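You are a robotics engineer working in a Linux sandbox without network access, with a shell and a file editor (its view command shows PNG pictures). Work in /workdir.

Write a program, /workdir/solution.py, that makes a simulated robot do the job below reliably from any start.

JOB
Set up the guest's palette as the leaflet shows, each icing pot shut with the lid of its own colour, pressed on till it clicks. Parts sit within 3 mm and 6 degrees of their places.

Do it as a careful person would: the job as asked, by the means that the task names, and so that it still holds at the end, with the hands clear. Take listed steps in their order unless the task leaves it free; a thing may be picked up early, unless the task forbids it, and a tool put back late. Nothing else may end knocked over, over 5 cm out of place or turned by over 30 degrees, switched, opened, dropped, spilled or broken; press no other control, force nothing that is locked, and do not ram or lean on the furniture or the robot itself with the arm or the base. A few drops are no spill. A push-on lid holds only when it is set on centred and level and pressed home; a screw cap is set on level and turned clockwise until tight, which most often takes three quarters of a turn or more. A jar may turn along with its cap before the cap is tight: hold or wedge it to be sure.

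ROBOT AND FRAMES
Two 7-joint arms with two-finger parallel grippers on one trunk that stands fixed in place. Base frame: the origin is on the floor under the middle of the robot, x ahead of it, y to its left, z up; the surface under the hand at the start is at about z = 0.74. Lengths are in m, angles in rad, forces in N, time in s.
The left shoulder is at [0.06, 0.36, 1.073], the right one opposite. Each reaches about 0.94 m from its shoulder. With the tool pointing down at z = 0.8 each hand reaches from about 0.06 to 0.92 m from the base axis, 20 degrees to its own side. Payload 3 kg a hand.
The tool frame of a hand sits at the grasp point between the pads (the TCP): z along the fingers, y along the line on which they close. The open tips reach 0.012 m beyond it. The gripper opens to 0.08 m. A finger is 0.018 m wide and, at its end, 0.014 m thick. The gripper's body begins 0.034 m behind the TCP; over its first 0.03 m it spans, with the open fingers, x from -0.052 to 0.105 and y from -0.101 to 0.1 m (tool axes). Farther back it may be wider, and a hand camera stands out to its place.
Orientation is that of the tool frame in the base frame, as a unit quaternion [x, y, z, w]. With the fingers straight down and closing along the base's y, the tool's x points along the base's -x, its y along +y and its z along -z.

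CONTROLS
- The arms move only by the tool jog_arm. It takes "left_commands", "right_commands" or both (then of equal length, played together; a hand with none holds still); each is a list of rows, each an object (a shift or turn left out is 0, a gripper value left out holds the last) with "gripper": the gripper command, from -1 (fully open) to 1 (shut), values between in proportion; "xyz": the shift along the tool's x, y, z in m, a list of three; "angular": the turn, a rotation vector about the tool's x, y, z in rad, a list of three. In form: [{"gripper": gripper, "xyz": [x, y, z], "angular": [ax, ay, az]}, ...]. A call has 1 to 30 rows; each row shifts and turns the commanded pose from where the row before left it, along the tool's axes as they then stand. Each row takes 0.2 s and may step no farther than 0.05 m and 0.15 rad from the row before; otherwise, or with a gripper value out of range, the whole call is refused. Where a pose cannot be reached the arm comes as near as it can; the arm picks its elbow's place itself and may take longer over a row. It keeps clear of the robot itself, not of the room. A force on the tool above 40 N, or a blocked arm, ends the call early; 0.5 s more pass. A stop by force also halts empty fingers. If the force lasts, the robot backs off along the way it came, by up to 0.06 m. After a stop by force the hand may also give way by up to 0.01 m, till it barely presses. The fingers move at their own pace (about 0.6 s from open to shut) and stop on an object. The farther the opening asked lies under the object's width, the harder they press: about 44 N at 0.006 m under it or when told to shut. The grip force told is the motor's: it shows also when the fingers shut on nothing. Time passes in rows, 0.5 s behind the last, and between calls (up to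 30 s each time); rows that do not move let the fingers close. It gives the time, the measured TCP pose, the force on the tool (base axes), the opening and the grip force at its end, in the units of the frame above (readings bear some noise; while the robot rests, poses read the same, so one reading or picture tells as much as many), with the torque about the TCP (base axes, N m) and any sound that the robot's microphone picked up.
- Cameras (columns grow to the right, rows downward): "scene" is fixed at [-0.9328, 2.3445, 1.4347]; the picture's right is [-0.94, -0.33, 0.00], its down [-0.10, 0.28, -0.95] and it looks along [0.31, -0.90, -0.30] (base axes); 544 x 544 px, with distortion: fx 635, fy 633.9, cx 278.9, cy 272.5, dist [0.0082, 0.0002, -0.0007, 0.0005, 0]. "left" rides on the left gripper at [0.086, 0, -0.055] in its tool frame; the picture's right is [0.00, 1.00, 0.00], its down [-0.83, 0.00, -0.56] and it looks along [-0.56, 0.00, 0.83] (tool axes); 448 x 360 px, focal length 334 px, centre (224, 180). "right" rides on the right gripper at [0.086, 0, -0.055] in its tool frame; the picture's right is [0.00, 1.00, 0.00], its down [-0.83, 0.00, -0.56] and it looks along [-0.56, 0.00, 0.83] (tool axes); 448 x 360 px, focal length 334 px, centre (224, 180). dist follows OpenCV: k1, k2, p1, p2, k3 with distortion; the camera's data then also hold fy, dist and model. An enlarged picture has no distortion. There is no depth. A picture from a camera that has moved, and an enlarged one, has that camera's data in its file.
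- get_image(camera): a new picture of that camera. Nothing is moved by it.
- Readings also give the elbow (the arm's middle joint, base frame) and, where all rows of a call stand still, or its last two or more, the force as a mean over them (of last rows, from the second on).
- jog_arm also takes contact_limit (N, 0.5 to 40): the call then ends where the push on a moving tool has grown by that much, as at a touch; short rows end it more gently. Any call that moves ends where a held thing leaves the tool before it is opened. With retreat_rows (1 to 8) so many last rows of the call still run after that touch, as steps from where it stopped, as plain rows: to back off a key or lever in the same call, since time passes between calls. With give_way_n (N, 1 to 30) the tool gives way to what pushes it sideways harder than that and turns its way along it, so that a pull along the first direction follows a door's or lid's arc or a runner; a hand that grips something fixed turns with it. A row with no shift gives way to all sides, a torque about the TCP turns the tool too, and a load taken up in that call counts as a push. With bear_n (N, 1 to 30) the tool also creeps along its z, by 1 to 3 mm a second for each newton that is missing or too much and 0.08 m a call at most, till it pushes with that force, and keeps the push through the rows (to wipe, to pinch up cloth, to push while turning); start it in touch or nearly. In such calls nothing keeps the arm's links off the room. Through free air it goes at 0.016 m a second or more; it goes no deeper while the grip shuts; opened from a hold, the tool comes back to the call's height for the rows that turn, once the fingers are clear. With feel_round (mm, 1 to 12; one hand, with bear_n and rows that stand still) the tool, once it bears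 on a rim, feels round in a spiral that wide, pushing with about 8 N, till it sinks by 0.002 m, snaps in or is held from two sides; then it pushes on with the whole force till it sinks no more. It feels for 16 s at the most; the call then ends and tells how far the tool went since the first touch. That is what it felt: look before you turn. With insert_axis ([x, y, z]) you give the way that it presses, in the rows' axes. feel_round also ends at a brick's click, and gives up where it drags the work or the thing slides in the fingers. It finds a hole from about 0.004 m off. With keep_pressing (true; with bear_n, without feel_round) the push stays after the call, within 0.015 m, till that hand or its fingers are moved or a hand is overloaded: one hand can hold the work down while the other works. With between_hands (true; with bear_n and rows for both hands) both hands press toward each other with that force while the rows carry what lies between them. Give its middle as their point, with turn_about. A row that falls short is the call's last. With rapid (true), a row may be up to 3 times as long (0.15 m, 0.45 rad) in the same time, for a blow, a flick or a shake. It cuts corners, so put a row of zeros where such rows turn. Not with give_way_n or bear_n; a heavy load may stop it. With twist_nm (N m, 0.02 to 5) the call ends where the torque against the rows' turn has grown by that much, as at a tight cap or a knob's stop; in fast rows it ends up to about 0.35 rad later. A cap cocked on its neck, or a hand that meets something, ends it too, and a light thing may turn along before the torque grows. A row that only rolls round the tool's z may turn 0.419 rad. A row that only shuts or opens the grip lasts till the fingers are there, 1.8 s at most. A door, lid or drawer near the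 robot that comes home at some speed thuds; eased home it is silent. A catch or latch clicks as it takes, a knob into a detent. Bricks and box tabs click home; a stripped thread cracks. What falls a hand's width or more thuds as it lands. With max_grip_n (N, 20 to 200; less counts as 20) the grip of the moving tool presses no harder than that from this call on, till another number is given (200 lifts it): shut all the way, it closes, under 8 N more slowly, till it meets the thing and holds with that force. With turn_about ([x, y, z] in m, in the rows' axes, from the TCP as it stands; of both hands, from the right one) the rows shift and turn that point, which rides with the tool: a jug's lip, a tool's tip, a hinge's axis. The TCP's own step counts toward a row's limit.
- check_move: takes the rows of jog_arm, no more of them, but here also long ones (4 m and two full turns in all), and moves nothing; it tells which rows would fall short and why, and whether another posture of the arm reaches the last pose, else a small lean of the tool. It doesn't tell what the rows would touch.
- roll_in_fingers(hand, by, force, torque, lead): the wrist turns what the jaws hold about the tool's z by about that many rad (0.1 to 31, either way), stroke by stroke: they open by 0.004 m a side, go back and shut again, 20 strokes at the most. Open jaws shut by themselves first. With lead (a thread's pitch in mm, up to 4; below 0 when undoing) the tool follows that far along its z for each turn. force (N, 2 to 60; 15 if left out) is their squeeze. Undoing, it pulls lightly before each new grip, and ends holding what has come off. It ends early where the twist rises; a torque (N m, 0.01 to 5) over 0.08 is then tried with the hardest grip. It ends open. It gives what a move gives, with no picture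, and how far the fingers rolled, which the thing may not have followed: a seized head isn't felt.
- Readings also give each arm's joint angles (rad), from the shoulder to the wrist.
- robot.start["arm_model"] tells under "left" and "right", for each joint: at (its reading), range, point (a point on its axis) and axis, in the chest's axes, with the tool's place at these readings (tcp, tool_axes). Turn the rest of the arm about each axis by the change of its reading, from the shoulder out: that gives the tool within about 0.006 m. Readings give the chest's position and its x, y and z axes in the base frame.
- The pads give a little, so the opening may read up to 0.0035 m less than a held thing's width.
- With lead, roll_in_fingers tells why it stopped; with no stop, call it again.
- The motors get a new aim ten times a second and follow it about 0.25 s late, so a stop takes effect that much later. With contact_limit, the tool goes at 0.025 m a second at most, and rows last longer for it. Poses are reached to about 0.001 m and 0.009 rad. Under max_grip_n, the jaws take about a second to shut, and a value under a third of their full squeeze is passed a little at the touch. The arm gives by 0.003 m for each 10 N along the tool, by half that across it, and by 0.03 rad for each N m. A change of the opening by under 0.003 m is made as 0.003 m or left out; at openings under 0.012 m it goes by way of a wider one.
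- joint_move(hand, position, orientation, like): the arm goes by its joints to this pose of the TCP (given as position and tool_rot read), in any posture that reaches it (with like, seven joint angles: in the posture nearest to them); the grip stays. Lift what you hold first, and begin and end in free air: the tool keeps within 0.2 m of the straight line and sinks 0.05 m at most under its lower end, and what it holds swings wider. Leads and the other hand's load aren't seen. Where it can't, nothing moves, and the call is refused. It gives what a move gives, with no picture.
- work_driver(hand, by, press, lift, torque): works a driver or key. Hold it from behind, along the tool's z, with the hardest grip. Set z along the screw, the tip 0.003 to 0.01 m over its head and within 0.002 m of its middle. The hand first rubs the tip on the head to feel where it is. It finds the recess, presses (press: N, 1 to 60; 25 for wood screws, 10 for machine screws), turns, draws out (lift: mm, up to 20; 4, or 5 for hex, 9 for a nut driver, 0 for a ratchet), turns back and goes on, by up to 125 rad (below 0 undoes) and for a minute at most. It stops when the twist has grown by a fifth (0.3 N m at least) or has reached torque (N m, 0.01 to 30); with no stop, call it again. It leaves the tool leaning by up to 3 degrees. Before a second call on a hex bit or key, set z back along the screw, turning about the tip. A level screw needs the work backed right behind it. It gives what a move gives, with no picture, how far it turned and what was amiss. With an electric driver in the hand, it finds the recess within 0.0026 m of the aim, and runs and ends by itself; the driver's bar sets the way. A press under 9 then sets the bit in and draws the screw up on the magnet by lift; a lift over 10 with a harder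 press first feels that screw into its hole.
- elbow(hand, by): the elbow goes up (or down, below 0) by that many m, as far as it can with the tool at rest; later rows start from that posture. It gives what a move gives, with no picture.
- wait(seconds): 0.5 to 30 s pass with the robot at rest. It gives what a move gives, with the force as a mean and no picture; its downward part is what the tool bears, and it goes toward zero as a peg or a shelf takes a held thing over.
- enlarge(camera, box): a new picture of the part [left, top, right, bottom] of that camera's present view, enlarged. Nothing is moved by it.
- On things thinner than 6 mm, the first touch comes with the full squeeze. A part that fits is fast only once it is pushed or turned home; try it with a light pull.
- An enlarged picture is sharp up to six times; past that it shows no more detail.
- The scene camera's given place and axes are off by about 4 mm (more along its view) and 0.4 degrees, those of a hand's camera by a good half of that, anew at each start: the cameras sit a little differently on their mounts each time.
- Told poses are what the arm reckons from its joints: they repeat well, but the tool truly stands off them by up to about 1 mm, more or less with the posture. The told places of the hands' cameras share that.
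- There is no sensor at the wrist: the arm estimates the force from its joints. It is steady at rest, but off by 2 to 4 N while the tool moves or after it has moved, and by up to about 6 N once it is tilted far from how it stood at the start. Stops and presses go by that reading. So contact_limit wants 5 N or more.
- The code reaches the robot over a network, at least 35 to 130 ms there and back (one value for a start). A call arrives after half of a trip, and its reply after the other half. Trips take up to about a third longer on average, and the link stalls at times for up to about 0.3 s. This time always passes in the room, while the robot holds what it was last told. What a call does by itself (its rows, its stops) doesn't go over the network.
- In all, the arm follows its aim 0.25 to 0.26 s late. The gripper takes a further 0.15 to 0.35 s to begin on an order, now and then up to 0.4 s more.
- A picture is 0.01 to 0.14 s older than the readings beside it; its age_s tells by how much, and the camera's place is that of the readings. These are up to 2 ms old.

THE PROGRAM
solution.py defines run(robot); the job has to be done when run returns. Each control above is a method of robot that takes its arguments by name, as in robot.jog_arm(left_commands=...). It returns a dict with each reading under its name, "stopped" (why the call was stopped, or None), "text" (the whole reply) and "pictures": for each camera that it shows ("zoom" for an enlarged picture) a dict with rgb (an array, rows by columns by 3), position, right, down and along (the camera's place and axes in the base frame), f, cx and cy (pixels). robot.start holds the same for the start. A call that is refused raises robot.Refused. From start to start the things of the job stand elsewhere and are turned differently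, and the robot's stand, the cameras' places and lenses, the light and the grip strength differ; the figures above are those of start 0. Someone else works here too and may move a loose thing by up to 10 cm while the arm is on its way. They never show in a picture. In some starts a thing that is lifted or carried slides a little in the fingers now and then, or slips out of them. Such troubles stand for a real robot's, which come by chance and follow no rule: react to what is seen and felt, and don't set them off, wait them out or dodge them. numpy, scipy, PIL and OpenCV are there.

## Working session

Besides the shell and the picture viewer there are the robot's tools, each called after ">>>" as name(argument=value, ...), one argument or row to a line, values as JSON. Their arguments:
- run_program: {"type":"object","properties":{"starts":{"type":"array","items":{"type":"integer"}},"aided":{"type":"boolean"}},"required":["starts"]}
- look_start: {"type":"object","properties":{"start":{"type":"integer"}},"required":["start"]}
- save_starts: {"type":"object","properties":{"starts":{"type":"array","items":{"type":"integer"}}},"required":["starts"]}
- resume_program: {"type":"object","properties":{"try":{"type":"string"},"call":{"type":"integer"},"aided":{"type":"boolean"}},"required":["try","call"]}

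Start 0 reads:
clock: 0.0
left_position: [0.4826, 0.0514, 1.0199]
left_tool_rot: [-0.001, 1.0, 0.0, 0.001]
left_contact_force: [0.0, 0.0, 0.0]
left_ft_torque: [0.0, 0.0, 0.0]
left_gripper_width: 0.0801
left_finger_force: 0.1
left_joint angles: [0.548, -0.014, 0.084, 2.225, 0.002, 0.929, 0.632]
left_elbow: [0.1231, 0.314, 1.3901]
right_position: [0.4568, -0.3167, 1.0627]
right_tool_rot: [-0.001, 1.0, 0.0, 0.0]
right_contact_force: [0.0, 0.0, 0.0]
right_ft_torque: [0.0, 0.0, 0.0]
right_gripper_width: 0.0801
right_finger_force: 0.1
right_joint angles: [0.021, -0.447, 0.082, 2.548, 0.042, 1.038, 0.073]
right_elbow: [-0.002, -0.355, 1.394]
chest position: [0.0, 0.0001, 1.0729]
chest axes: [[1.0, 0.0004, 0.0], [-0.0004, 1.0, 0.0], [0.0, 0.0, 1.0]]
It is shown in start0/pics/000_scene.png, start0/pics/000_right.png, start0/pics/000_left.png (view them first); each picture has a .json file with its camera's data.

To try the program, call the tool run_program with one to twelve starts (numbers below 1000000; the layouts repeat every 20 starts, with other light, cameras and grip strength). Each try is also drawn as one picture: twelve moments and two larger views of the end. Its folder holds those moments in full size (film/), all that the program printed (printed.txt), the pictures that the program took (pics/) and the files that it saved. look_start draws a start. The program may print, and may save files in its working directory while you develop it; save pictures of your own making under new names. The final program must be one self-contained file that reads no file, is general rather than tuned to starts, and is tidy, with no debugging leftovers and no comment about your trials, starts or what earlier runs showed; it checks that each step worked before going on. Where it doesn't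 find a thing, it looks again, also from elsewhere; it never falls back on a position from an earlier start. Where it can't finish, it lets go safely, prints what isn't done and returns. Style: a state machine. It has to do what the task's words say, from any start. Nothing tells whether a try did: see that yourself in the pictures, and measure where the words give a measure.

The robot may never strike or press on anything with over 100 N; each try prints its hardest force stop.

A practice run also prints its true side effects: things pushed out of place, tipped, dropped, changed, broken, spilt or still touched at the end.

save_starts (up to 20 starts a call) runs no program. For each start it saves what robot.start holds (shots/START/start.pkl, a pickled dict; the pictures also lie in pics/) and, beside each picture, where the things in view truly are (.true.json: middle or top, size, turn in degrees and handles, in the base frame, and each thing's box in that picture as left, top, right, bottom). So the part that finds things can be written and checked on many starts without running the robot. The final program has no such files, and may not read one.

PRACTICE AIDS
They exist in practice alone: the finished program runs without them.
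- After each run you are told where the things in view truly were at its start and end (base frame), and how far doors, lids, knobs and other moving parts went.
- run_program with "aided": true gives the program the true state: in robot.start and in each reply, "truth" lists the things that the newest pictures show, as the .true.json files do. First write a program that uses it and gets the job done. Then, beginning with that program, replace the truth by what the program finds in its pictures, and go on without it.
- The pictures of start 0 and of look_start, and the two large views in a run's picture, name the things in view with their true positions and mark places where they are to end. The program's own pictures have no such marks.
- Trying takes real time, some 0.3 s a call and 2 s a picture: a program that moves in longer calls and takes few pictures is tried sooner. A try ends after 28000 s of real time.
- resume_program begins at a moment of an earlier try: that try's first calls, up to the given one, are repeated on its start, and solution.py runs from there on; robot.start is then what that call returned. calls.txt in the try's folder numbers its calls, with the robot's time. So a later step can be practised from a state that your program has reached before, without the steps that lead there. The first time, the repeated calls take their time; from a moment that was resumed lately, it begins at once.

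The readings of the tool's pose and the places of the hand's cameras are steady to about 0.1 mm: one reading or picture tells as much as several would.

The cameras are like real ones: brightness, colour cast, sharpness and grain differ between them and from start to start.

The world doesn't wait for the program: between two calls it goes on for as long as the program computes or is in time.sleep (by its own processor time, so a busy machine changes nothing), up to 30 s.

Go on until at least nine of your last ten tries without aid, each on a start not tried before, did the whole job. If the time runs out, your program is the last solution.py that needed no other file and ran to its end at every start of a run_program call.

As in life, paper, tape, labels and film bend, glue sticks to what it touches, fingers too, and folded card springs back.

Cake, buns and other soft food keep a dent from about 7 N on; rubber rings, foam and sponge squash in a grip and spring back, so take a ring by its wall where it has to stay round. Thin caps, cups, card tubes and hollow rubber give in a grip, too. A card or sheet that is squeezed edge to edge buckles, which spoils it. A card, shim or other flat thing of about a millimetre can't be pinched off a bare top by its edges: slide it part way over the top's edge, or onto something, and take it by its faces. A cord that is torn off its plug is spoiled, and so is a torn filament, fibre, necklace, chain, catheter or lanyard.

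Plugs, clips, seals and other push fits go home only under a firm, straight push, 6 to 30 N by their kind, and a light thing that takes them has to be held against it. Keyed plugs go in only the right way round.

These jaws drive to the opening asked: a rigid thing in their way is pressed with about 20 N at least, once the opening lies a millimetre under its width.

```bash
cd /workdir; ls -laR . | head -50; cat start0/pics/*.json; nproc; free -g; python3 --version
```

```text
.:
total 16
drwxr-xr-x  4 agent agent 4096 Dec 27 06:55 .
drwxr-xr-x 22 root  root  4096 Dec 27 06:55 ..
drwxr-xr-x  2 agent agent 4096 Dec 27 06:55 pics
drwxr-xr-x  3 agent agent 4096 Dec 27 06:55 start0

./pics:
total 8
drwxr-xr-x 2 agent agent 4096 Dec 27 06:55 .
drwxr-xr-x 4 agent agent 4096 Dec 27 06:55 ..

./start0:
total 12
drwxr-xr-x 3 agent agent 4096 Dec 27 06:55 .
drwxr-xr-x 4 agent agent 4096 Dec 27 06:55 ..
drwxr-xr-x 2 agent agent 4096 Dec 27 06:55 pics

./start0/pics:
total 884
drwxr-xr-x 2 agent agent   4096 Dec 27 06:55 .
drwxr-xr-x 3 agent agent   4096 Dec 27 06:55 ..
-rw-r--r-- 1 agent agent    192 Jan  1  1970 000_left.json
-rw-r--r-- 1 agent agent 241554 Jan  1  1970 000_left.png
-rw-r--r-- 1 agent agent    194 Jan  1  1970 000_right.json
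-rw-r--r-- 1 agent agent 254359 Jan  1  1970 000_right.png
-rw-r--r-- 1 agent agent    278 Jan  1  1970 000_scene.json
-rw-r--r-- 1 agent agent 383712 Jan  1  1970 000_scene.png
{"position": [0.397, 0.0508, 1.0741], "right": [-0.0016, 1.0, 0.0006], "down": [0.8264, 0.001, 0.5632], "along": [0.5632, 0.0014, -0.8264], "f": 333.7, "cx": 224.0, "cy": 180.0, "age_s": 0.04}{"position": [0.3705, -0.317, 1.1175], "right": [-0.001, 1.0, 0.0012], "down": [0.8271, 0.0002, 0.5621], "along": [0.5621, 0.0014, -0.8271], "f": 333.7, "cx": 224.0, "cy": 180.0, "age_s": 0.019}{"position": [-0.9328, 2.3445, 1.4347], "right": [-0.9448, -0.3277, 0.0], "down": [-0.0976, 0.2813, -0.9546], "along": [0.3129, -0.9019, -0.2977], "f": 635.0, "cx": 278.9, "cy": 272.5, "fy": 633.9, "dist": [0.0082, 0.0002, -0.0007, 0.0005, 0], "model": "radial", "age_s": 0.104}2
               total        used        free      shared  buff/cache   available
Mem:               3           0           3           0           0           3
Swap:              0           0           0
Python 3.13.15
```

View /workdir/start0/pics/000_scene.png

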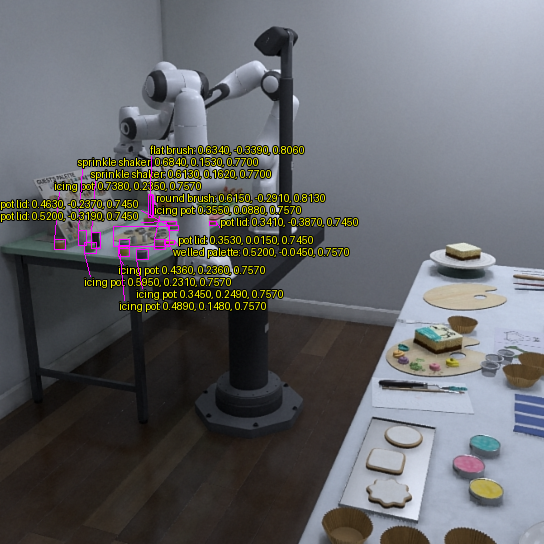

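View /workdir/start0/pics/000_left.png

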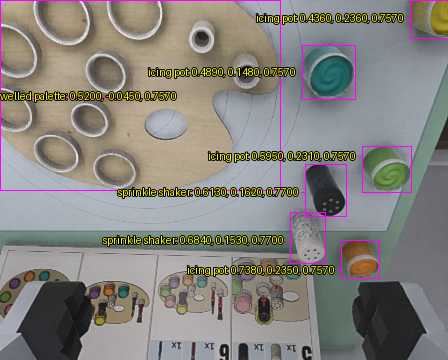

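View /workdir/start0/pics/000_right.png

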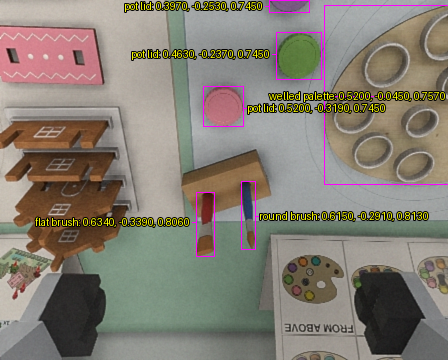

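>>> save_starts(
  starts=[0,1,2,3,4,5,6,7,8,9,10,11,12,13,14,15,16,17,18,19],
)

```text
shots/0: start.pkl, pics/000_scene.true.json, pics/000_right.true.json, pics/000_left.true.json
shots/1: start.pkl, pics/000_scene.true.json, pics/000_right.true.json, pics/000_left.true.json
shots/2: start.pkl, pics/000_scene.true.json, pics/000_right.true.json, pics/000_left.true.json
shots/3: start.pkl, pics/000_scene.true.json, pics/000_right.true.json, pics/000_left.true.json
shots/4: start.pkl, pics/000_scene.true.json, pics/000_right.true.json, pics/000_left.true.json
shots/5: start.pkl, pics/000_scene.true.json, pics/000_right.true.json, pics/000_left.true.json
shots/6: start.pkl, pics/000_scene.true.json, pics/000_right.true.json, pics/000_left.true.json
shots/7: start.pkl, pics/000_scene.true.json, pics/000_right.true.json, pics/000_left.true.json
shots/8: start.pkl, pics/000_scene.true.json, pics/000_right.true.json, pics/000_left.true.json
shots/9: start.pkl, pics/000_scene.true.json, pics/000_right.true.json, pics/000_left.true.json
shots/10: start.pkl, pics/000_scene.true.json, pics/000_right.true.json, pics/000_left.true.json
shots/11: start.pkl, pics/000_scene.true.json, pics/000_right.true.json, pics/000_left.true.json
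shots/12: start.pkl, pics/000_scene.true.json, pics/000_right.true.json, pics/000_left.true.json
shots/13: start.pkl, pics/000_scene.true.json, pics/000_right.true.json, pics/000_left.true.json
shots/14: start.pkl, pics/000_scene.true.json, pics/000_right.true.json, pics/000_left.true.json
shots/15: start.pkl, pics/000_scene.true.json, pics/000_right.true.json, pics/000_left.true.json
shots/16: start.pkl, pics/000_scene.true.json, pics/000_right.true.json, pics/000_left.true.json
shots/17: start.pkl, pics/000_scene.true.json, pics/000_right.true.json, pics/000_left.true.json
shots/18: start.pkl, pics/000_scene.true.json, pics/000_right.true.json, pics/000_left.true.json
shots/19: start.pkl, pics/000_scene.true.json, pics/000_right.true.json, pics/000_left.true.json
```

```bash
cd /workdir; ls -R shots/0 pics| head -30; cat shots/0/pics/000_scene.true.json; echo; cat shots/0/pics/000_left.true.json; echo; python3 -c "
import pickle
d=pickle.load(open('shots/0/start.pkl','rb'))
for k,v in d.items():
    if k=='pictures':
        for c,p in v.items(): print(c,{a:(b if a!='rgb' else b.shape) for a,b in p.items()})
    else: print(k,':',v)
"; pip list 2>/dev/null
```

```text
pics:

shots/0:
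pics
start.pkl

shots/0/pics:
000_left.json
000_left.png
000_left.true.json
000_right.json
000_right.png
000_right.true.json
000_scene.json
000_scene.png
000_scene.true.json
{"time_s": 0.0, "things": [{"name": "welled palette", "centre": [0.52, -0.045, 0.757], "size": [0.303, 0.226, 0.034], "yaw": -90.0, "tilt": 0, "foot_top_z": [0.74, 0.774], "box": [113, 226, 169, 246]}, {"name": "icing pot", "centre": [0.436, 0.236, 0.757], "size": [0.04, 0.04, 0.034], "yaw": -123.0, "tilt": 0, "foot_top_z": [0.74, 0.774], "box": [118, 245, 129, 256]}, {"name": "icing pot", "centre": [0.355, 0.088, 0.757], "size": [0.04, 0.04, 0.034], "yaw": 142.0, "tilt": 0, "foot_top_z": [0.74, 0.774], "box": [154, 239, 165, 249]}, {"name": "icing pot", "centre": [0.595, 0.231, 0.757], "size": [0.04, 0.04, 0.034], "yaw": 158.0, "tilt": 0, "foot_top_z": [0.74, 0.774], "box": [84, 242, 96, 253]}, {"name": "icing pot", "centre": [0.345, 0.249, 0.757], "size": [0.04, 0.04, 0.034], "yaw": -151.0, "tilt": 0, "foot_top_z": [0.74, 0.774], "box": [136, 249, 148, 259]}, {"name": "icing pot", "centre": [0.738, 0.235, 0.757], "size": [0.04, 0.04, 0.034], "yaw": -167.0, "tilt": 0, "foot_top_z": [0.74, 0.774], "box": [54, 239, 65, 249]}, {"name": "icing pot", "centre": [0.489, 0.148, 0.757], "size": [0.04, 0.04, 0.034], "yaw": -167.0, "tilt": 0, "foot_top_z": [0.74, 0.774], "box": [119, 239, 129, 248]}, {"name": "sprinkle shaker", "centre": [0.613, 0.162, 0.77], "size": [0.031, 0.031, 0.06], "yaw": -140.0, "tilt": 0, "foot_top_z": [0.74, 0.8], "box": [91, 232, 100, 248]}, {"name": "sprinkle shaker", "centre": [0.684, 0.153, 0.77], "size": [0.031, 0.031, 0.06], "yaw": 131.0, "tilt": 0, "foot_top_z": [0.74, 0.8], "box": [78, 230, 86, 245]}, {"name": "round brush", "centre": [0.615, -0.291, 0.813], "size": [0.012, 0.012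, 0.138], "yaw": -69.0, "tilt": 0, "foot_top_z": [0.744, 0.882], "box": [148, 194, 152, 217]}, {"name": "flat brush", "centre": [0.634, -0.339, 0.806], "size": [0.02, 0.015, 0.125], "yaw": -69.0, "tilt": 0, "foot_top_z": [0.744, 0.869], "box": [150, 195, 153, 215]}, {"name": "pot lid", "centre": [0.353, 0.015, 0.745], "size": [0.046, 0.046, 0.011], "yaw": 175.0, "tilt": 0, "foot_top_z": [0.74, 0.751], "box": [164, 240, 174, 244]}, {"name": "pot lid", "centre": [0.52, -0.319, 0.745], "size": [0.046, 0.046, 0.011], "yaw": -86.0, "tilt": 0, "foot_top_z": [0.74, 0.751], "box": [166, 221, 176, 225]}, {"name": "pot lid", "centre": [0.463, -0.237, 0.745], "size": [0.046, 0.046, 0.011], "yaw": 91.0, "tilt": 0, "foot_top_z": [0.74, 0.751], "box": [168, 225, 178, 230]}, {"name": "pot lid", "centre": [0.397, -0.253, 0.745], "size": [0.046, 0.046, 0.011], "yaw": -8.0, "tilt": 0, "foot_top_z": [0.74, 0.751]}, {"name": "pot lid", "centre": [0.341, -0.387, 0.745], "size": [0.046, 0.046, 0.011], "yaw": -65.0, "tilt": 0, "foot_top_z": [0.74, 0.751], "box": [209, 221, 216, 225]}]}
{"time_s": 0.0, "things": [{"name": "welled palette", "centre": [0.52, -0.045, 0.757], "size": [0.303, 0.226, 0.034], "yaw": -90.0, "tilt": 0, "foot_top_z": [0.74, 0.774], "box": [0, 0, 280, 190]}, {"name": "icing pot", "centre": [0.436, 0.236, 0.757], "size": [0.04, 0.04, 0.034], "yaw": -123.0, "tilt": 0, "foot_top_z": [0.74, 0.774], "box": [410, 0, 448, 38]}, {"name": "icing pot", "centre": [0.355, 0.088, 0.757], "size": [0.04, 0.04, 0.034], "yaw": 142.0, "tilt": 0, "foot_top_z": [0.74, 0.774]}, {"name": "icing pot", "centre": [0.595, 0.231, 0.757], "size": [0.04, 0.04, 0.034], "yaw": 158.0, "tilt": 0, "foot_top_z": [0.74, 0.774], "box": [362, 146, 411, 192]}, {"name": "icing pot", "centre": [0.345, 0.249, 0.757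], "size": [0.04, 0.04, 0.034], "yaw": -151.0, "tilt": 0, "foot_top_z": [0.74, 0.774]}, {"name": "icing pot", "centre": [0.738, 0.235, 0.757], "size": [0.04, 0.04, 0.034], "yaw": -167.0, "tilt": 0, "foot_top_z": [0.74, 0.774], "box": [341, 240, 379, 278]}, {"name": "icing pot", "centre": [0.489, 0.148, 0.757], "size": [0.04, 0.04, 0.034], "yaw": -167.0, "tilt": 0, "foot_top_z": [0.74, 0.774], "box": [302, 45, 355, 99]}, {"name": "sprinkle shaker", "centre": [0.613, 0.162, 0.77], "size": [0.031, 0.031, 0.06], "yaw": -140.0, "tilt": 0, "foot_top_z": [0.74, 0.8], "box": [305, 164, 346, 216]}, {"name": "sprinkle shaker", "centre": [0.684, 0.153, 0.77], "size": [0.031, 0.031, 0.06], "yaw": 131.0, "tilt": 0, "foot_top_z": [0.74, 0.8], "box": [290, 212, 325, 263]}, {"name": "round brush", "centre": [0.615, -0.291, 0.813], "size": [0.012, 0.012, 0.138], "yaw": -69.0, "tilt": 0, "foot_top_z": [0.744, 0.882]}, {"name": "flat brush", "centre": [0.634, -0.339, 0.806], "size": [0.02, 0.015, 0.125], "yaw": -69.0, "tilt": 0, "foot_top_z": [0.744, 0.869]}, {"name": "pot lid", "centre": [0.353, 0.015, 0.745], "size": [0.046, 0.046, 0.011], "yaw": 175.0, "tilt": 0, "foot_top_z": [0.74, 0.751]}, {"name": "pot lid", "centre": [0.52, -0.319, 0.745], "size": [0.046, 0.046, 0.011], "yaw": -86.0, "tilt": 0, "foot_top_z": [0.74, 0.751]}, {"name": "pot lid", "centre": [0.463, -0.237, 0.745], "size": [0.046, 0.046, 0.011], "yaw": 91.0, "tilt": 0, "foot_top_z": [0.74, 0.751]}, {"name": "pot lid", "centre": [0.397, -0.253, 0.745], "size": [0.046, 0.046, 0.011], "yaw": -8.0, "tilt": 0, "foot_top_z": [0.74, 0.751]}, {"name": "pot lid", "centre": [0.341, -0.387, 0.745], "size": [0.046, 0.046, 0.011], "yaw": -65.0, "tilt": 0, "foot_top_z": [0.74, 0.751]}]}
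stopped : None
text : clock: 0.0
left_position: [0.4826, 0.0514, 1.0199]
left_tool_rot: [-0.001, 1.0, 0.0, 0.001]
left_contact_force: [0.0, 0.0, 0.0]
left_ft_torque: [0.0, 0.0, 0.0]
left_gripper_width: 0.0801
left_finger_force: 0.1
left_joint angles: [0.548, -0.014, 0.084, 2.225, 0.002, 0.929, 0.632]
left_elbow: [0.1231, 0.314, 1.3901]
right_position: [0.4568, -0.3167, 1.0627]
right_tool_rot: [-0.001, 1.0, 0.0, 0.0]
right_contact_force: [0.0, 0.0, 0.0]
right_ft_torque: [0.0, 0.0, 0.0]
right_gripper_width: 0.0801
right_finger_force: 0.1
right_joint angles: [0.021, -0.447, 0.082, 2.548, 0.042, 1.038, 0.073]
right_elbow: [-0.002, -0.355, 1.394]
chest position: [0.0, 0.0001, 1.0729]
chest axes: [[1.0, 0.0004, 0.0], [-0.0004, 1.0, 0.0], [0.0, 0.0, 1.0]]
clock : 0.0
left_position : [0.4826, 0.0514, 1.0199]
left_tool_rot : [-0.001, 1.0, 0.0, 0.001]
left_contact_force : [0.0, 0.0, 0.0]
left_ft_torque : [0.0, 0.0, 0.0]
left_gripper_width : 0.0801
left_finger_force : 0.1
left_joint angles : [0.548, -0.014, 0.084, 2.225, 0.002, 0.929, 0.632]
left_elbow : [0.1231, 0.314, 1.3901]
right_position : [0.4568, -0.3167, 1.0627]
right_tool_rot : [-0.001, 1.0, 0.0, 0.0]
right_contact_force : [0.0, 0.0, 0.0]
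right_ft_torque : [0.0, 0.0, 0.0]
right_gripper_width : 0.0801
right_finger_force : 0.1
right_joint angles : [0.021, -0.447, 0.082, 2.548, 0.042, 1.038, 0.073]
right_elbow : [-0.002, -0.355, 1.394]
chest position : [0.0, 0.0001, 1.0729]
chest axes : [[1.0, 0.0004, 0.0], [-0.0004, 1.0, 0.0], [0.0, 0.0, 1.0]]
scene {'position': array([-0.9328,  2.3445,  1.4347]), 'right': array([-0.9448, -0.3277,  0.    ]), 'down': array([-0.0976,  0.2813, -0.9546]), 'along': array([ 0.3129, -0.9019, -0.2977]), 'f': 635.0, 'cx': 278.9, 'cy': 272.5, 'fy': 633.9, 'dist': array([ 0.0082,  0.0002, -0.0007,  0.0005,  0.    ]), 'model': 'radial', 'age_s': 0.104, 'rgb': (544, 544, 3)}
right {'position': array([ 0.3705, -0.317 ,  1.1175]), 'right': array([-0.001 ,  1.    ,  0.0012]), 'down': array([8.271e-01, 2.000e-04, 5.621e-01]), 'along': array([ 0.5621,  0.0014, -0.8271]), 'f': 333.7, 'cx': 224.0, 'cy': 180.0, 'age_s': 0.019, 'rgb': (360, 448, 3)}
left {'position': array([0.397 , 0.0508, 1.0741]), 'right': array([-1.6e-03,  1.0e+00,  6.0e-04]), 'down': array([0.8264, 0.001 , 0.5632]), 'along': array([ 0.5632,  0.0014, -0.8264]), 'f': 333.7, 'cx': 224.0, 'cy': 180.0, 'age_s': 0.04, 'rgb': (360, 448, 3)}
arm_model : {'left': {'at': [0.54734, -0.01414, 0.08325, 2.22564, 0.00157, 0.92904, 0.63111], 'range': [[-2.86234, 2.86234], [-1.72788, 1.72788], [-2.86234, 2.86234], [0.10472, 3.03687], [-2.86234, 2.86234], [-0.57596, 3.12414], [-3.64774, 2.07694]], 'point': [[0.06, 0.36, 0.0], [0.06, 0.36, 0.0], [0.0562, 0.3623, 0.316], [0.1228, 0.3137, 0.3171], [0.4114, 0.1032, 0.1538], [0.4114, 0.1032, 0.1538], [0.4826, 0.0513, 0.0469]], 'axis': [[0.0, 0.0, -1.0], [0.5205, 0.8539, 0.0], [0.0121, -0.0074, -0.9999], [0.5897, 0.8076, 0.0012], [-0.6479, 0.4722, 0.5977], [0.5889, 0.8082, -0.0001], [-0.0009, 0.0008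, 1.0]], 'slides': [False, False, False, False, False, False, False], 'tcp': [0.4827, 0.0512, -0.0531], 'tool_axes': [[-1.0, -0.0013, -0.0009], [-0.0013, 1.0, -0.0008], [0.0009, -0.0008, -1.0]]}, 'right': {'at': [0.02059, -0.44646, 0.08238, 2.54836, 0.04102, 1.03899, 0.07348], 'range': [[-2.86234, 2.86234], [-1.72788, 1.72788], [-2.86234, 2.86234], [0.10472, 3.03687], [-2.86234, 2.86234], [-0.57596, 3.12414], [-3.64774, 2.07694]], 'point': [[0.06, -0.36, 0.0], [0.06, -0.36, 0.0], [-0.0764, -0.3628, 0.285], [-0.0024, -0.3545, 0.3205], [0.3691, -0.3236, 0.1967], [0.3691, -0.3236, 0.1967], [0.4568, -0.3171, 0.0897]], 'axis': [[0.0, 0.0, 1.0], [-0.0206, 0.9998, 0.0], [-0.4317, -0.0089, 0.902], [-0.0947, 0.9949, -0.0355], [0.8594, 0.0637, -0.5074], [-0.074, 0.9973, -0.0001], [-0.0003, -0.0001, -1.0]], 'slides': [False, False, False, False, False, False, False], 'tcp': [0.4568, -0.3171, -0.0103], 'tool_axes': [[-1.0, -0.0006, 0.0003], [-0.0006, 1.0, -0.0001], [-0.0003, -0.0001, -1.0]]}}
```

```bash
cd /workdir; mkdir -p v; python3 -c "
import pickle, numpy as np
from PIL import Image
for g in range(4):
    rows=[]
    for s in range(g*5,g*5+5):
        d=pickle.load(open(f'shots/{s}/start.pkl','rb'))
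        P=d.get('pictures',d)
        rows.append(np.vstack([P['left']['rgb'][::-1,::-1],P['right']['rgb'][::-1,::-1]]))
    Image.fromarray(np.hstack(rows)).save(f'v/starts{g}.png')
"
python3 -c "
import json,glob
for s in range(20):
    th={}
    for c in ['scene','left','right']:
        for t in json.load(open(f'/workdir/shots/{s}/pics/000_{c}.true.json'))['things']:
            th[(t['name'],tuple(t['centre']))]=t
    print('---',s)
    import collections
    g=collections.defaultdict(list)
    for t in th.values(): g[t['name']].append(t)
    for n,l in g.items(): print(' ',n,l[0]['size'],l[0]['foot_top_z'],[(t['centre'][0],t['centre'][1])+((t['yaw'],) if 'brush' in n or 'pal' in n else ()) for t in l])
"; python3 -c "
import numpy, scipy, cv2, PIL; print(numpy.__version__, scipy.__version__, cv2.__version__, PIL.__version__)"; python3 -c "import matplotlib, sklearn, torch"
```

```text
--- 0
  welled palette [0.303, 0.226, 0.034] [0.74, 0.774] [(0.52, -0.045, -90.0)]
  icing pot [0.04, 0.04, 0.034] [0.74, 0.774] [(0.436, 0.236), (0.355, 0.088), (0.595, 0.231), (0.345, 0.249), (0.738, 0.235), (0.489, 0.148)]
  sprinkle shaker [0.031, 0.031, 0.06] [0.74, 0.8] [(0.613, 0.162), (0.684, 0.153)]
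  round brush [0.012, 0.012, 0.138] [0.744, 0.882] [(0.615, -0.291, -69.0)]
  flat brush [0.02, 0.015, 0.125] [0.744, 0.869] [(0.634, -0.339, -69.0)]
  pot lid [0.046, 0.046, 0.011] [0.74, 0.751] [(0.353, 0.015), (0.52, -0.319), (0.463, -0.237), (0.397, -0.253), (0.341, -0.387)]
--- 1
  welled palette [0.303, 0.226, 0.034] [0.74, 0.774] [(0.52, 0.055, -90.0)]
  icing pot [0.04, 0.04, 0.034] [0.74, 0.774] [(0.413, 0.268), (0.729, 0.317), (0.61, 0.279), (0.336, 0.334), (0.525, 0.263), (0.351, 0.248)]
  sprinkle shaker [0.031, 0.031, 0.06] [0.74, 0.8] [(0.629, 0.347), (0.475, 0.346)]
  round brush [0.012, 0.012, 0.138] [0.744, 0.882] [(0.593, -0.144, -95.0)]
  flat brush [0.02, 0.015, 0.125] [0.744, 0.869] [(0.589, -0.196, -95.0)]
  pot lid [0.046, 0.046, 0.011] [0.74, 0.751] [(0.349, -0.203), (0.354, 0.014), (0.425, -0.145), (0.504, -0.255), (0.426, -0.292)]
--- 2
  welled palette [0.303, 0.226, 0.034] [0.74, 0.774] [(0.47, 0.005, -90.0)]
  icing pot [0.04, 0.04, 0.034] [0.74, 0.774] [(0.416, 0.273), (0.45, 0.203), (0.561, 0.219), (0.33, 0.276), (0.278, 0.14), (0.544, 0.292)]
  sprinkle shaker [0.031, 0.031, 0.06] [0.74, 0.8] [(0.639, 0.103), (0.291, 0.208)]
  round brush [0.012, 0.012, 0.138] [0.744, 0.882] [(0.628, -0.136, -87.0)]
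  flat brush [0.02, 0.015, 0.125] [0.744, 0.869] [(0.631, -0.188, -87.0)]
  pot lid [0.046, 0.046, 0.011] [0.74, 0.751] [(0.404, -0.326), (0.318, -0.231), (0.293, -0.351)]
  brush block [0.104, 0.056, 0.032] [0.74, 0.772] [(0.63, -0.162, -87.0)]
  leaflet [0.42, 0.193, 0.265] [0.74, 1.005] [(0.803, 0.087)]
--- 3
  welled palette [0.303, 0.226, 0.034] [0.74, 0.773] [(0.585, -0.008, 3.0)]
  icing pot [0.04, 0.04, 0.034] [0.74, 0.774] [(0.724, 0.189), (0.369, -0.011), (0.574, 0.291), (0.43, 0.23), (0.418, 0.166), (0.648, 0.177)]
  sprinkle shaker [0.031, 0.031, 0.06] [0.74, 0.8] [(0.585, 0.188), (0.734, 0.299)]
  round brush [0.012, 0.012, 0.138] [0.744, 0.882] [(0.671, -0.211, -92.0)]
  flat brush [0.02, 0.015, 0.125] [0.744, 0.869] [(0.669, -0.263, -92.0)]
  pot lid [0.046, 0.046, 0.011] [0.74, 0.751] [(0.453, -0.181), (0.489, -0.274), (0.54, -0.176), (0.588, -0.288), (0.409, -0.285)]
--- 4
  welled palette [0.303, 0.226, 0.034] [0.74, 0.774] [(0.468, -0.008, -90.0)]
  icing pot [0.04, 0.04, 0.034] [0.74, 0.774] [(0.309, 0.113), (0.415, 0.244), (0.324, 0.261), (0.61, 0.262), (0.301, 0.186)]
  sprinkle shaker [0.031, 0.031, 0.06] [0.74, 0.8] [(0.486, 0.27), (0.62, 0.06)]
  round brush [0.012, 0.012, 0.138] [0.744, 0.882] [(0.576, -0.214, -90.0)]
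  flat brush [0.02, 0.015, 0.125] [0.744, 0.869] [(0.576, -0.266, -90.0)]
  pot lid [0.046, 0.046, 0.011] [0.74, 0.751] [(0.657, -0.347), (0.671, -0.271), (0.381, -0.32), (0.427, -0.219), (0.501, -0.226)]
  brush block [0.104, 0.056, 0.032] [0.74, 0.772] [(0.576, -0.24, -90.0)]
--- 5
  welled palette [0.303, 0.226, 0.034] [0.74, 0.774] [(0.57, 0.105, -90.0)]
  icing pot [0.04, 0.04, 0.034] [0.74, 0.774] [(0.406, 0.276), (0.624, 0.305), (0.744, 0.172), (0.433, 0.371), (0.738, 0.263), (0.414, 0.154)]
  sprinkle shaker [0.031, 0.031, 0.06] [0.74, 0.8] [(0.584, 0.367), (0.654, 0.391)]
  round brush [0.012, 0.012, 0.138] [0.744, 0.882] [(0.654, -0.106, -125.0)]
  flat brush [0.02, 0.015, 0.125] [0.744, 0.869] [(0.624, -0.148, -125.0)]
  pot lid [0.046, 0.046, 0.011] [0.74, 0.751] [(0.499, -0.183), (0.719, -0.229), (0.402, -0.227), (0.801, -0.144), (0.423, -0.108)]
--- 6
  welled palette [0.303, 0.226, 0.034] [0.74, 0.774] [(0.62, -0.045, -90.0)]
  icing pot [0.04, 0.04, 0.034] [0.74, 0.774] [(0.504, 0.162), (0.439, -0.07), (0.641, 0.187), (0.46, 0.236), (0.845, 0.239), (0.437, 0.08)]
  sprinkle shaker [0.031, 0.031, 0.06] [0.74, 0.8] [(0.807, 0.118), (0.776, 0.202)]
  round brush [0.012, 0.012, 0.138] [0.744, 0.882] [(0.753, -0.262, -97.0)]
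  flat brush [0.02, 0.015, 0.125] [0.744, 0.869] [(0.747, -0.314, -97.0)]
  pot lid [0.046, 0.046, 0.011] [0.74, 0.751] [(0.449, 0.009), (0.849, -0.302), (0.592, -0.384), (0.507, -0.251), (0.465, -0.383)]
--- 7
  welled palette [0.303, 0.226, 0.034] [0.74, 0.774] [(0.62, -0.145, -90.0)]
  icing pot [0.04, 0.04, 0.034] [0.74, 0.774] [(0.638, 0.096), (0.474, 0.049), (0.553, 0.067), (0.431, 0.129), (0.538, 0.138), (0.782, 0.001)]
  sprinkle shaker [0.031, 0.031, 0.06] [0.74, 0.8] [(0.622, 0.166), (0.825, 0.119)]
  round brush [0.012, 0.012, 0.138] [0.744, 0.882] [(0.733, -0.348, -98.0)]
  flat brush [0.02, 0.015, 0.125] [0.744, 0.869] [(0.726, -0.4, -98.0)]
  pot lid [0.046, 0.046, 0.011] [0.74, 0.751] [(0.493, -0.444), (0.87, -0.451), (0.458, -0.234), (0.498, -0.354), (0.448, -0.071)]
--- 8
  welled palette [0.303, 0.226, 0.034] [0.74, 0.774] [(0.61, -0.087, -96.0)]
  icing pot [0.04, 0.04, 0.034] [0.74, 0.774] [(0.501, 0.198), (0.416, 0.14), (0.797, 0.132), (0.422, -0.065), (0.427, 0.069), (0.377, -0.132)]
  sprinkle shaker [0.031, 0.031, 0.06] [0.74, 0.8] [(0.568, 0.13), (0.696, 0.174)]
  round brush [0.012, 0.012, 0.138] [0.744, 0.882] [(0.612, -0.306, -93.0)]
  flat brush [0.02, 0.015, 0.125] [0.744, 0.869] [(0.609, -0.358, -93.0)]
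  pot lid [0.046, 0.046, 0.011] [0.74, 0.751] [(0.509, -0.405), (0.499, -0.297), (0.706, -0.311), (0.415, -0.221), (0.409, -0.413)]
--- 9
  welled palette [0.303, 0.226, 0.034] [0.74, 0.774] [(0.472, -0.163, -90.0)]
  icing pot [0.04, 0.04, 0.034] [0.74, 0.774] [(0.483, 0.047), (0.396, 0.079), (0.595, 0.057), (0.322, 0.083), (0.313, 0.018), (0.645, -0.205)]
  sprinkle shaker [0.031, 0.031, 0.06] [0.74, 0.8] [(0.688, 0.163)]
  round brush [0.012, 0.012, 0.138] [0.744, 0.882] [(0.575, -0.359, -90.0)]
  flat brush [0.02, 0.015, 0.125] [0.744, 0.869] [(0.575, -0.411, -90.0)]
  pot lid [0.046, 0.046, 0.011] [0.74, 0.751] [(0.385, -0.394), (0.492, -0.399), (0.506, -0.489), (0.758, -0.416)]
  wall biscuit [0.108, 0.008, 0.06] [0.748, 0.808] [(0.487, -0.61)]
  brush block [0.104, 0.056, 0.032] [0.74, 0.772] [(0.575, -0.385, -90.0)]
--- 10
  welled palette [0.303, 0.226, 0.034] [0.74, 0.774] [(0.47, 0.005, -90.0)]
  icing pot [0.04, 0.04, 0.034] [0.74, 0.774] [(0.494, 0.221), (0.297, 0.092), (0.334, 0.202), (0.423, 0.286), (0.735, 0.259), (0.399, 0.205)]
  sprinkle shaker [0.031, 0.031, 0.06] [0.74, 0.8] [(0.578, 0.2), (0.673, 0.287)]
  round brush [0.012, 0.012, 0.138] [0.744, 0.882] [(0.559, -0.204, -92.0)]
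  flat brush [0.02, 0.015, 0.125] [0.744, 0.869] [(0.557, -0.256, -92.0)]
  pot lid [0.046, 0.046, 0.011] [0.74, 0.751] [(0.596, -0.331), (0.299, -0.113), (0.448, -0.27)]
  brush block [0.104, 0.056, 0.032] [0.74, 0.772] [(0.558, -0.23, -92.0)]
  gable biscuit [0.112, 0.008, 0.118] [0.748, 0.866] [(0.571, -0.46)]
--- 11
  welled palette [0.303, 0.226, 0.034] [0.74, 0.774] [(0.47, -0.095, -90.0)]
  icing pot [0.04, 0.04, 0.034] [0.74, 0.774] [(0.317, -0.008), (0.303, -0.071), (0.356, 0.111), (0.582, 0.168), (0.628, 0.047), (0.288, 0.082)]
  sprinkle shaker [0.031, 0.031, 0.06] [0.74, 0.8] [(0.662, -0.122), (0.724, 0.095)]
  round brush [0.012, 0.012, 0.138] [0.744, 0.882] [(0.64, -0.313, -111.0)]
  flat brush [0.02, 0.015, 0.125] [0.744, 0.869] [(0.621, -0.362, -111.0)]
  pot lid [0.046, 0.046, 0.011] [0.74, 0.751] [(0.292, -0.435), (0.503, -0.388), (0.382, -0.423), (0.454, -0.309), (0.354, -0.294)]
--- 12
  welled palette [0.303, 0.226, 0.034] [0.74, 0.774] [(0.488, 0.008, -87.0)]
  icing pot [0.04, 0.04, 0.034] [0.74, 0.774] [(0.316, 0.224), (0.303, 0.023), (0.576, 0.212), (0.315, 0.12), (0.503, 0.237), (0.427, 0.271)]
  sprinkle shaker [0.031, 0.031, 0.06] [0.74, 0.8] [(0.357, 0.299), (0.576, 0.28)]
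  round brush [0.012, 0.012, 0.138] [0.744, 0.882] [(0.567, -0.211, -104.0)]
  flat brush [0.02, 0.015, 0.125] [0.744, 0.869] [(0.554, -0.262, -104.0)]
  pot lid [0.046, 0.046, 0.011] [0.74, 0.751] [(0.354, -0.274), (0.353, -0.341), (0.428, -0.211), (0.439, -0.348)]
  gable biscuit [0.112, 0.008, 0.118] [0.748, 0.866] [(0.571, -0.46)]
--- 13
  welled palette [0.303, 0.226, 0.034] [0.74, 0.774] [(0.47, -0.095, -90.0)]
  icing pot [0.04, 0.04, 0.034] [0.74, 0.774] [(0.375, 0.132), (0.685, 0.179), (0.538, 0.102), (0.298, 0.094), (0.657, -0.084), (0.272, -0.115)]
  sprinkle shaker [0.031, 0.031, 0.06] [0.74, 0.8] [(0.658, 0.062), (0.477, 0.135)]
  round brush [0.012, 0.012, 0.138] [0.744, 0.882] [(0.616, -0.298, -101.0)]
  flat brush [0.02, 0.015, 0.125] [0.744, 0.869] [(0.607, -0.35, -101.0)]
  pot lid [0.046, 0.046, 0.011] [0.74, 0.751] [(0.31, -0.298), (0.31, -0.21), (0.3, -0.382), (0.504, -0.378), (0.386, -0.291)]
--- 14
  welled palette [0.303, 0.226, 0.034] [0.74, 0.774] [(0.52, 0.005, -90.0)]
  icing pot [0.04, 0.04, 0.034] [0.74, 0.774] [(0.453, 0.276), (0.347, 0.159), (0.433, 0.208), (0.373, 0.27), (0.652, 0.286), (0.594, 0.196)]
  sprinkle shaker [0.031, 0.031, 0.06] [0.74, 0.8] [(0.592, 0.27), (0.517, 0.269)]
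  round brush [0.012, 0.012, 0.138] [0.744, 0.882] [(0.611, -0.195, -88.0)]
  flat brush [0.02, 0.015, 0.125] [0.744, 0.869] [(0.612, -0.247, -88.0)]
  pot lid [0.046, 0.046, 0.011] [0.74, 0.751] [(0.371, -0.19), (0.427, -0.326), (0.356, -0.074), (0.719, -0.275), (0.341, 0.048)]
--- 15
  welled palette [0.303, 0.226, 0.034] [0.74, 0.774] [(0.52, 0.005, -90.0)]
  icing pot [0.04, 0.04, 0.034] [0.74, 0.774] [(0.379, 0.199), (0.349, 0.089), (0.677, 0.121), (0.399, 0.285), (0.495, 0.244), (0.582, 0.275)]
  sprinkle shaker [0.031, 0.031, 0.06] [0.74, 0.8] [(0.58, 0.215), (0.662, 0.204)]
  round brush [0.012, 0.012, 0.138] [0.744, 0.882] [(0.637, -0.192, -83.0)]
  flat brush [0.02, 0.015, 0.125] [0.744, 0.869] [(0.643, -0.243, -83.0)]
  pot lid [0.046, 0.046, 0.011] [0.74, 0.751] [(0.414, -0.3), (0.509, -0.281), (0.73, -0.218), (0.365, -0.01), (0.4, -0.204)]
--- 16
  welled palette [0.303, 0.226, 0.034] [0.74, 0.774] [(0.641, -0.007, -91.0)]
  icing pot [0.04, 0.04, 0.034] [0.74, 0.774] [(0.597, 0.287), (0.487, 0.23), (0.665, 0.218), (0.431, 0.071), (0.789, 0.217), (0.892, 0.206)]
  sprinkle shaker [0.031, 0.031, 0.06] [0.74, 0.8] [(0.459, 0.169), (0.575, 0.202)]
  round brush [0.012, 0.012, 0.138] [0.744, 0.882] [(0.71, -0.215, -91.0)]
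  flat brush [0.02, 0.015, 0.125] [0.744, 0.869] [(0.708, -0.267, -91.0)]
  pot lid [0.046, 0.046, 0.011] [0.74, 0.751] [(0.467, -0.254), (0.586, -0.222), (0.708, -0.342), (0.628, -0.344), (0.476, -0.01)]
--- 17
  welled palette [0.303, 0.226, 0.034] [0.74, 0.774] [(0.52, 0.055, -90.0)]
  icing pot [0.04, 0.04, 0.034] [0.74, 0.774] [(0.354, 0.164), (0.672, 0.082), (0.514, 0.257), (0.437, 0.269), (0.345, 0.076), (0.447, 0.342)]
  sprinkle shaker [0.031, 0.031, 0.06] [0.74, 0.8] [(0.623, 0.318), (0.717, 0.318)]
  round brush [0.012, 0.012, 0.138] [0.744, 0.882] [(0.63, -0.138, -90.0)]
  flat brush [0.02, 0.015, 0.125] [0.744, 0.869] [(0.63, -0.19, -90.0)]
  pot lid [0.046, 0.046, 0.011] [0.74, 0.751] [(0.539, -0.166), (0.671, -0.296), (0.574, -0.277), (0.382, -0.158), (0.385, -0.29)]
--- 18
  welled palette [0.303, 0.226, 0.034] [0.74, 0.774] [(0.47, -0.094, -90.0)]
  icing pot [0.04, 0.04, 0.034] [0.74, 0.774] [(0.273, 0.144), (0.412, 0.106), (0.444, 0.19), (0.313, -0.009), (0.628, -0.113), (0.575, 0.112)]
  sprinkle shaker [0.031, 0.031, 0.06] [0.74, 0.8] [(0.577, 0.218), (0.652, 0.157)]
  round brush [0.012, 0.012, 0.138] [0.744, 0.882] [(0.575, -0.322, -109.0)]
  flat brush [0.02, 0.015, 0.125] [0.744, 0.869] [(0.558, -0.372, -109.0)]
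  pot lid [0.046, 0.046, 0.011] [0.74, 0.751] [(0.327, -0.43), (0.446, -0.32), (0.306, -0.093), (0.415, -0.42), (0.359, -0.305)]
--- 19
  welled palette [0.303, 0.226, 0.034] [0.74, 0.774] [(0.62, 0.055, -90.0)]
  icing pot [0.04, 0.04, 0.034] [0.74, 0.774] [(0.603, 0.332), (0.446, 0.066), (0.769, 0.284), (0.439, 0.368), (0.788, 0.099), (0.453, 0.173)]
  sprinkle shaker [0.031, 0.031, 0.06] [0.74, 0.8] [(0.465, 0.251), (0.687, 0.285)]
  round brush [0.012, 0.012, 0.138] [0.744, 0.882] [(0.723, -0.2, -84.0)]
  flat brush [0.02, 0.015, 0.125] [0.744, 0.869] [(0.729, -0.252, -84.0)]
  pot lid [0.046, 0.046, 0.011] [0.74, 0.751] [(0.452, -0.296), (0.848, -0.23), (0.484, -0.155), (0.547, -0.257), (0.568, -0.173)]
2.3.5 1.16.1 4.12.0 12.3.0Traceback (most recent call last):
  File "<string>", line 1, in <module>
    import matplotlib, sklearn, torch
ModuleNotFoundError: No module named 'matplotlib'
```

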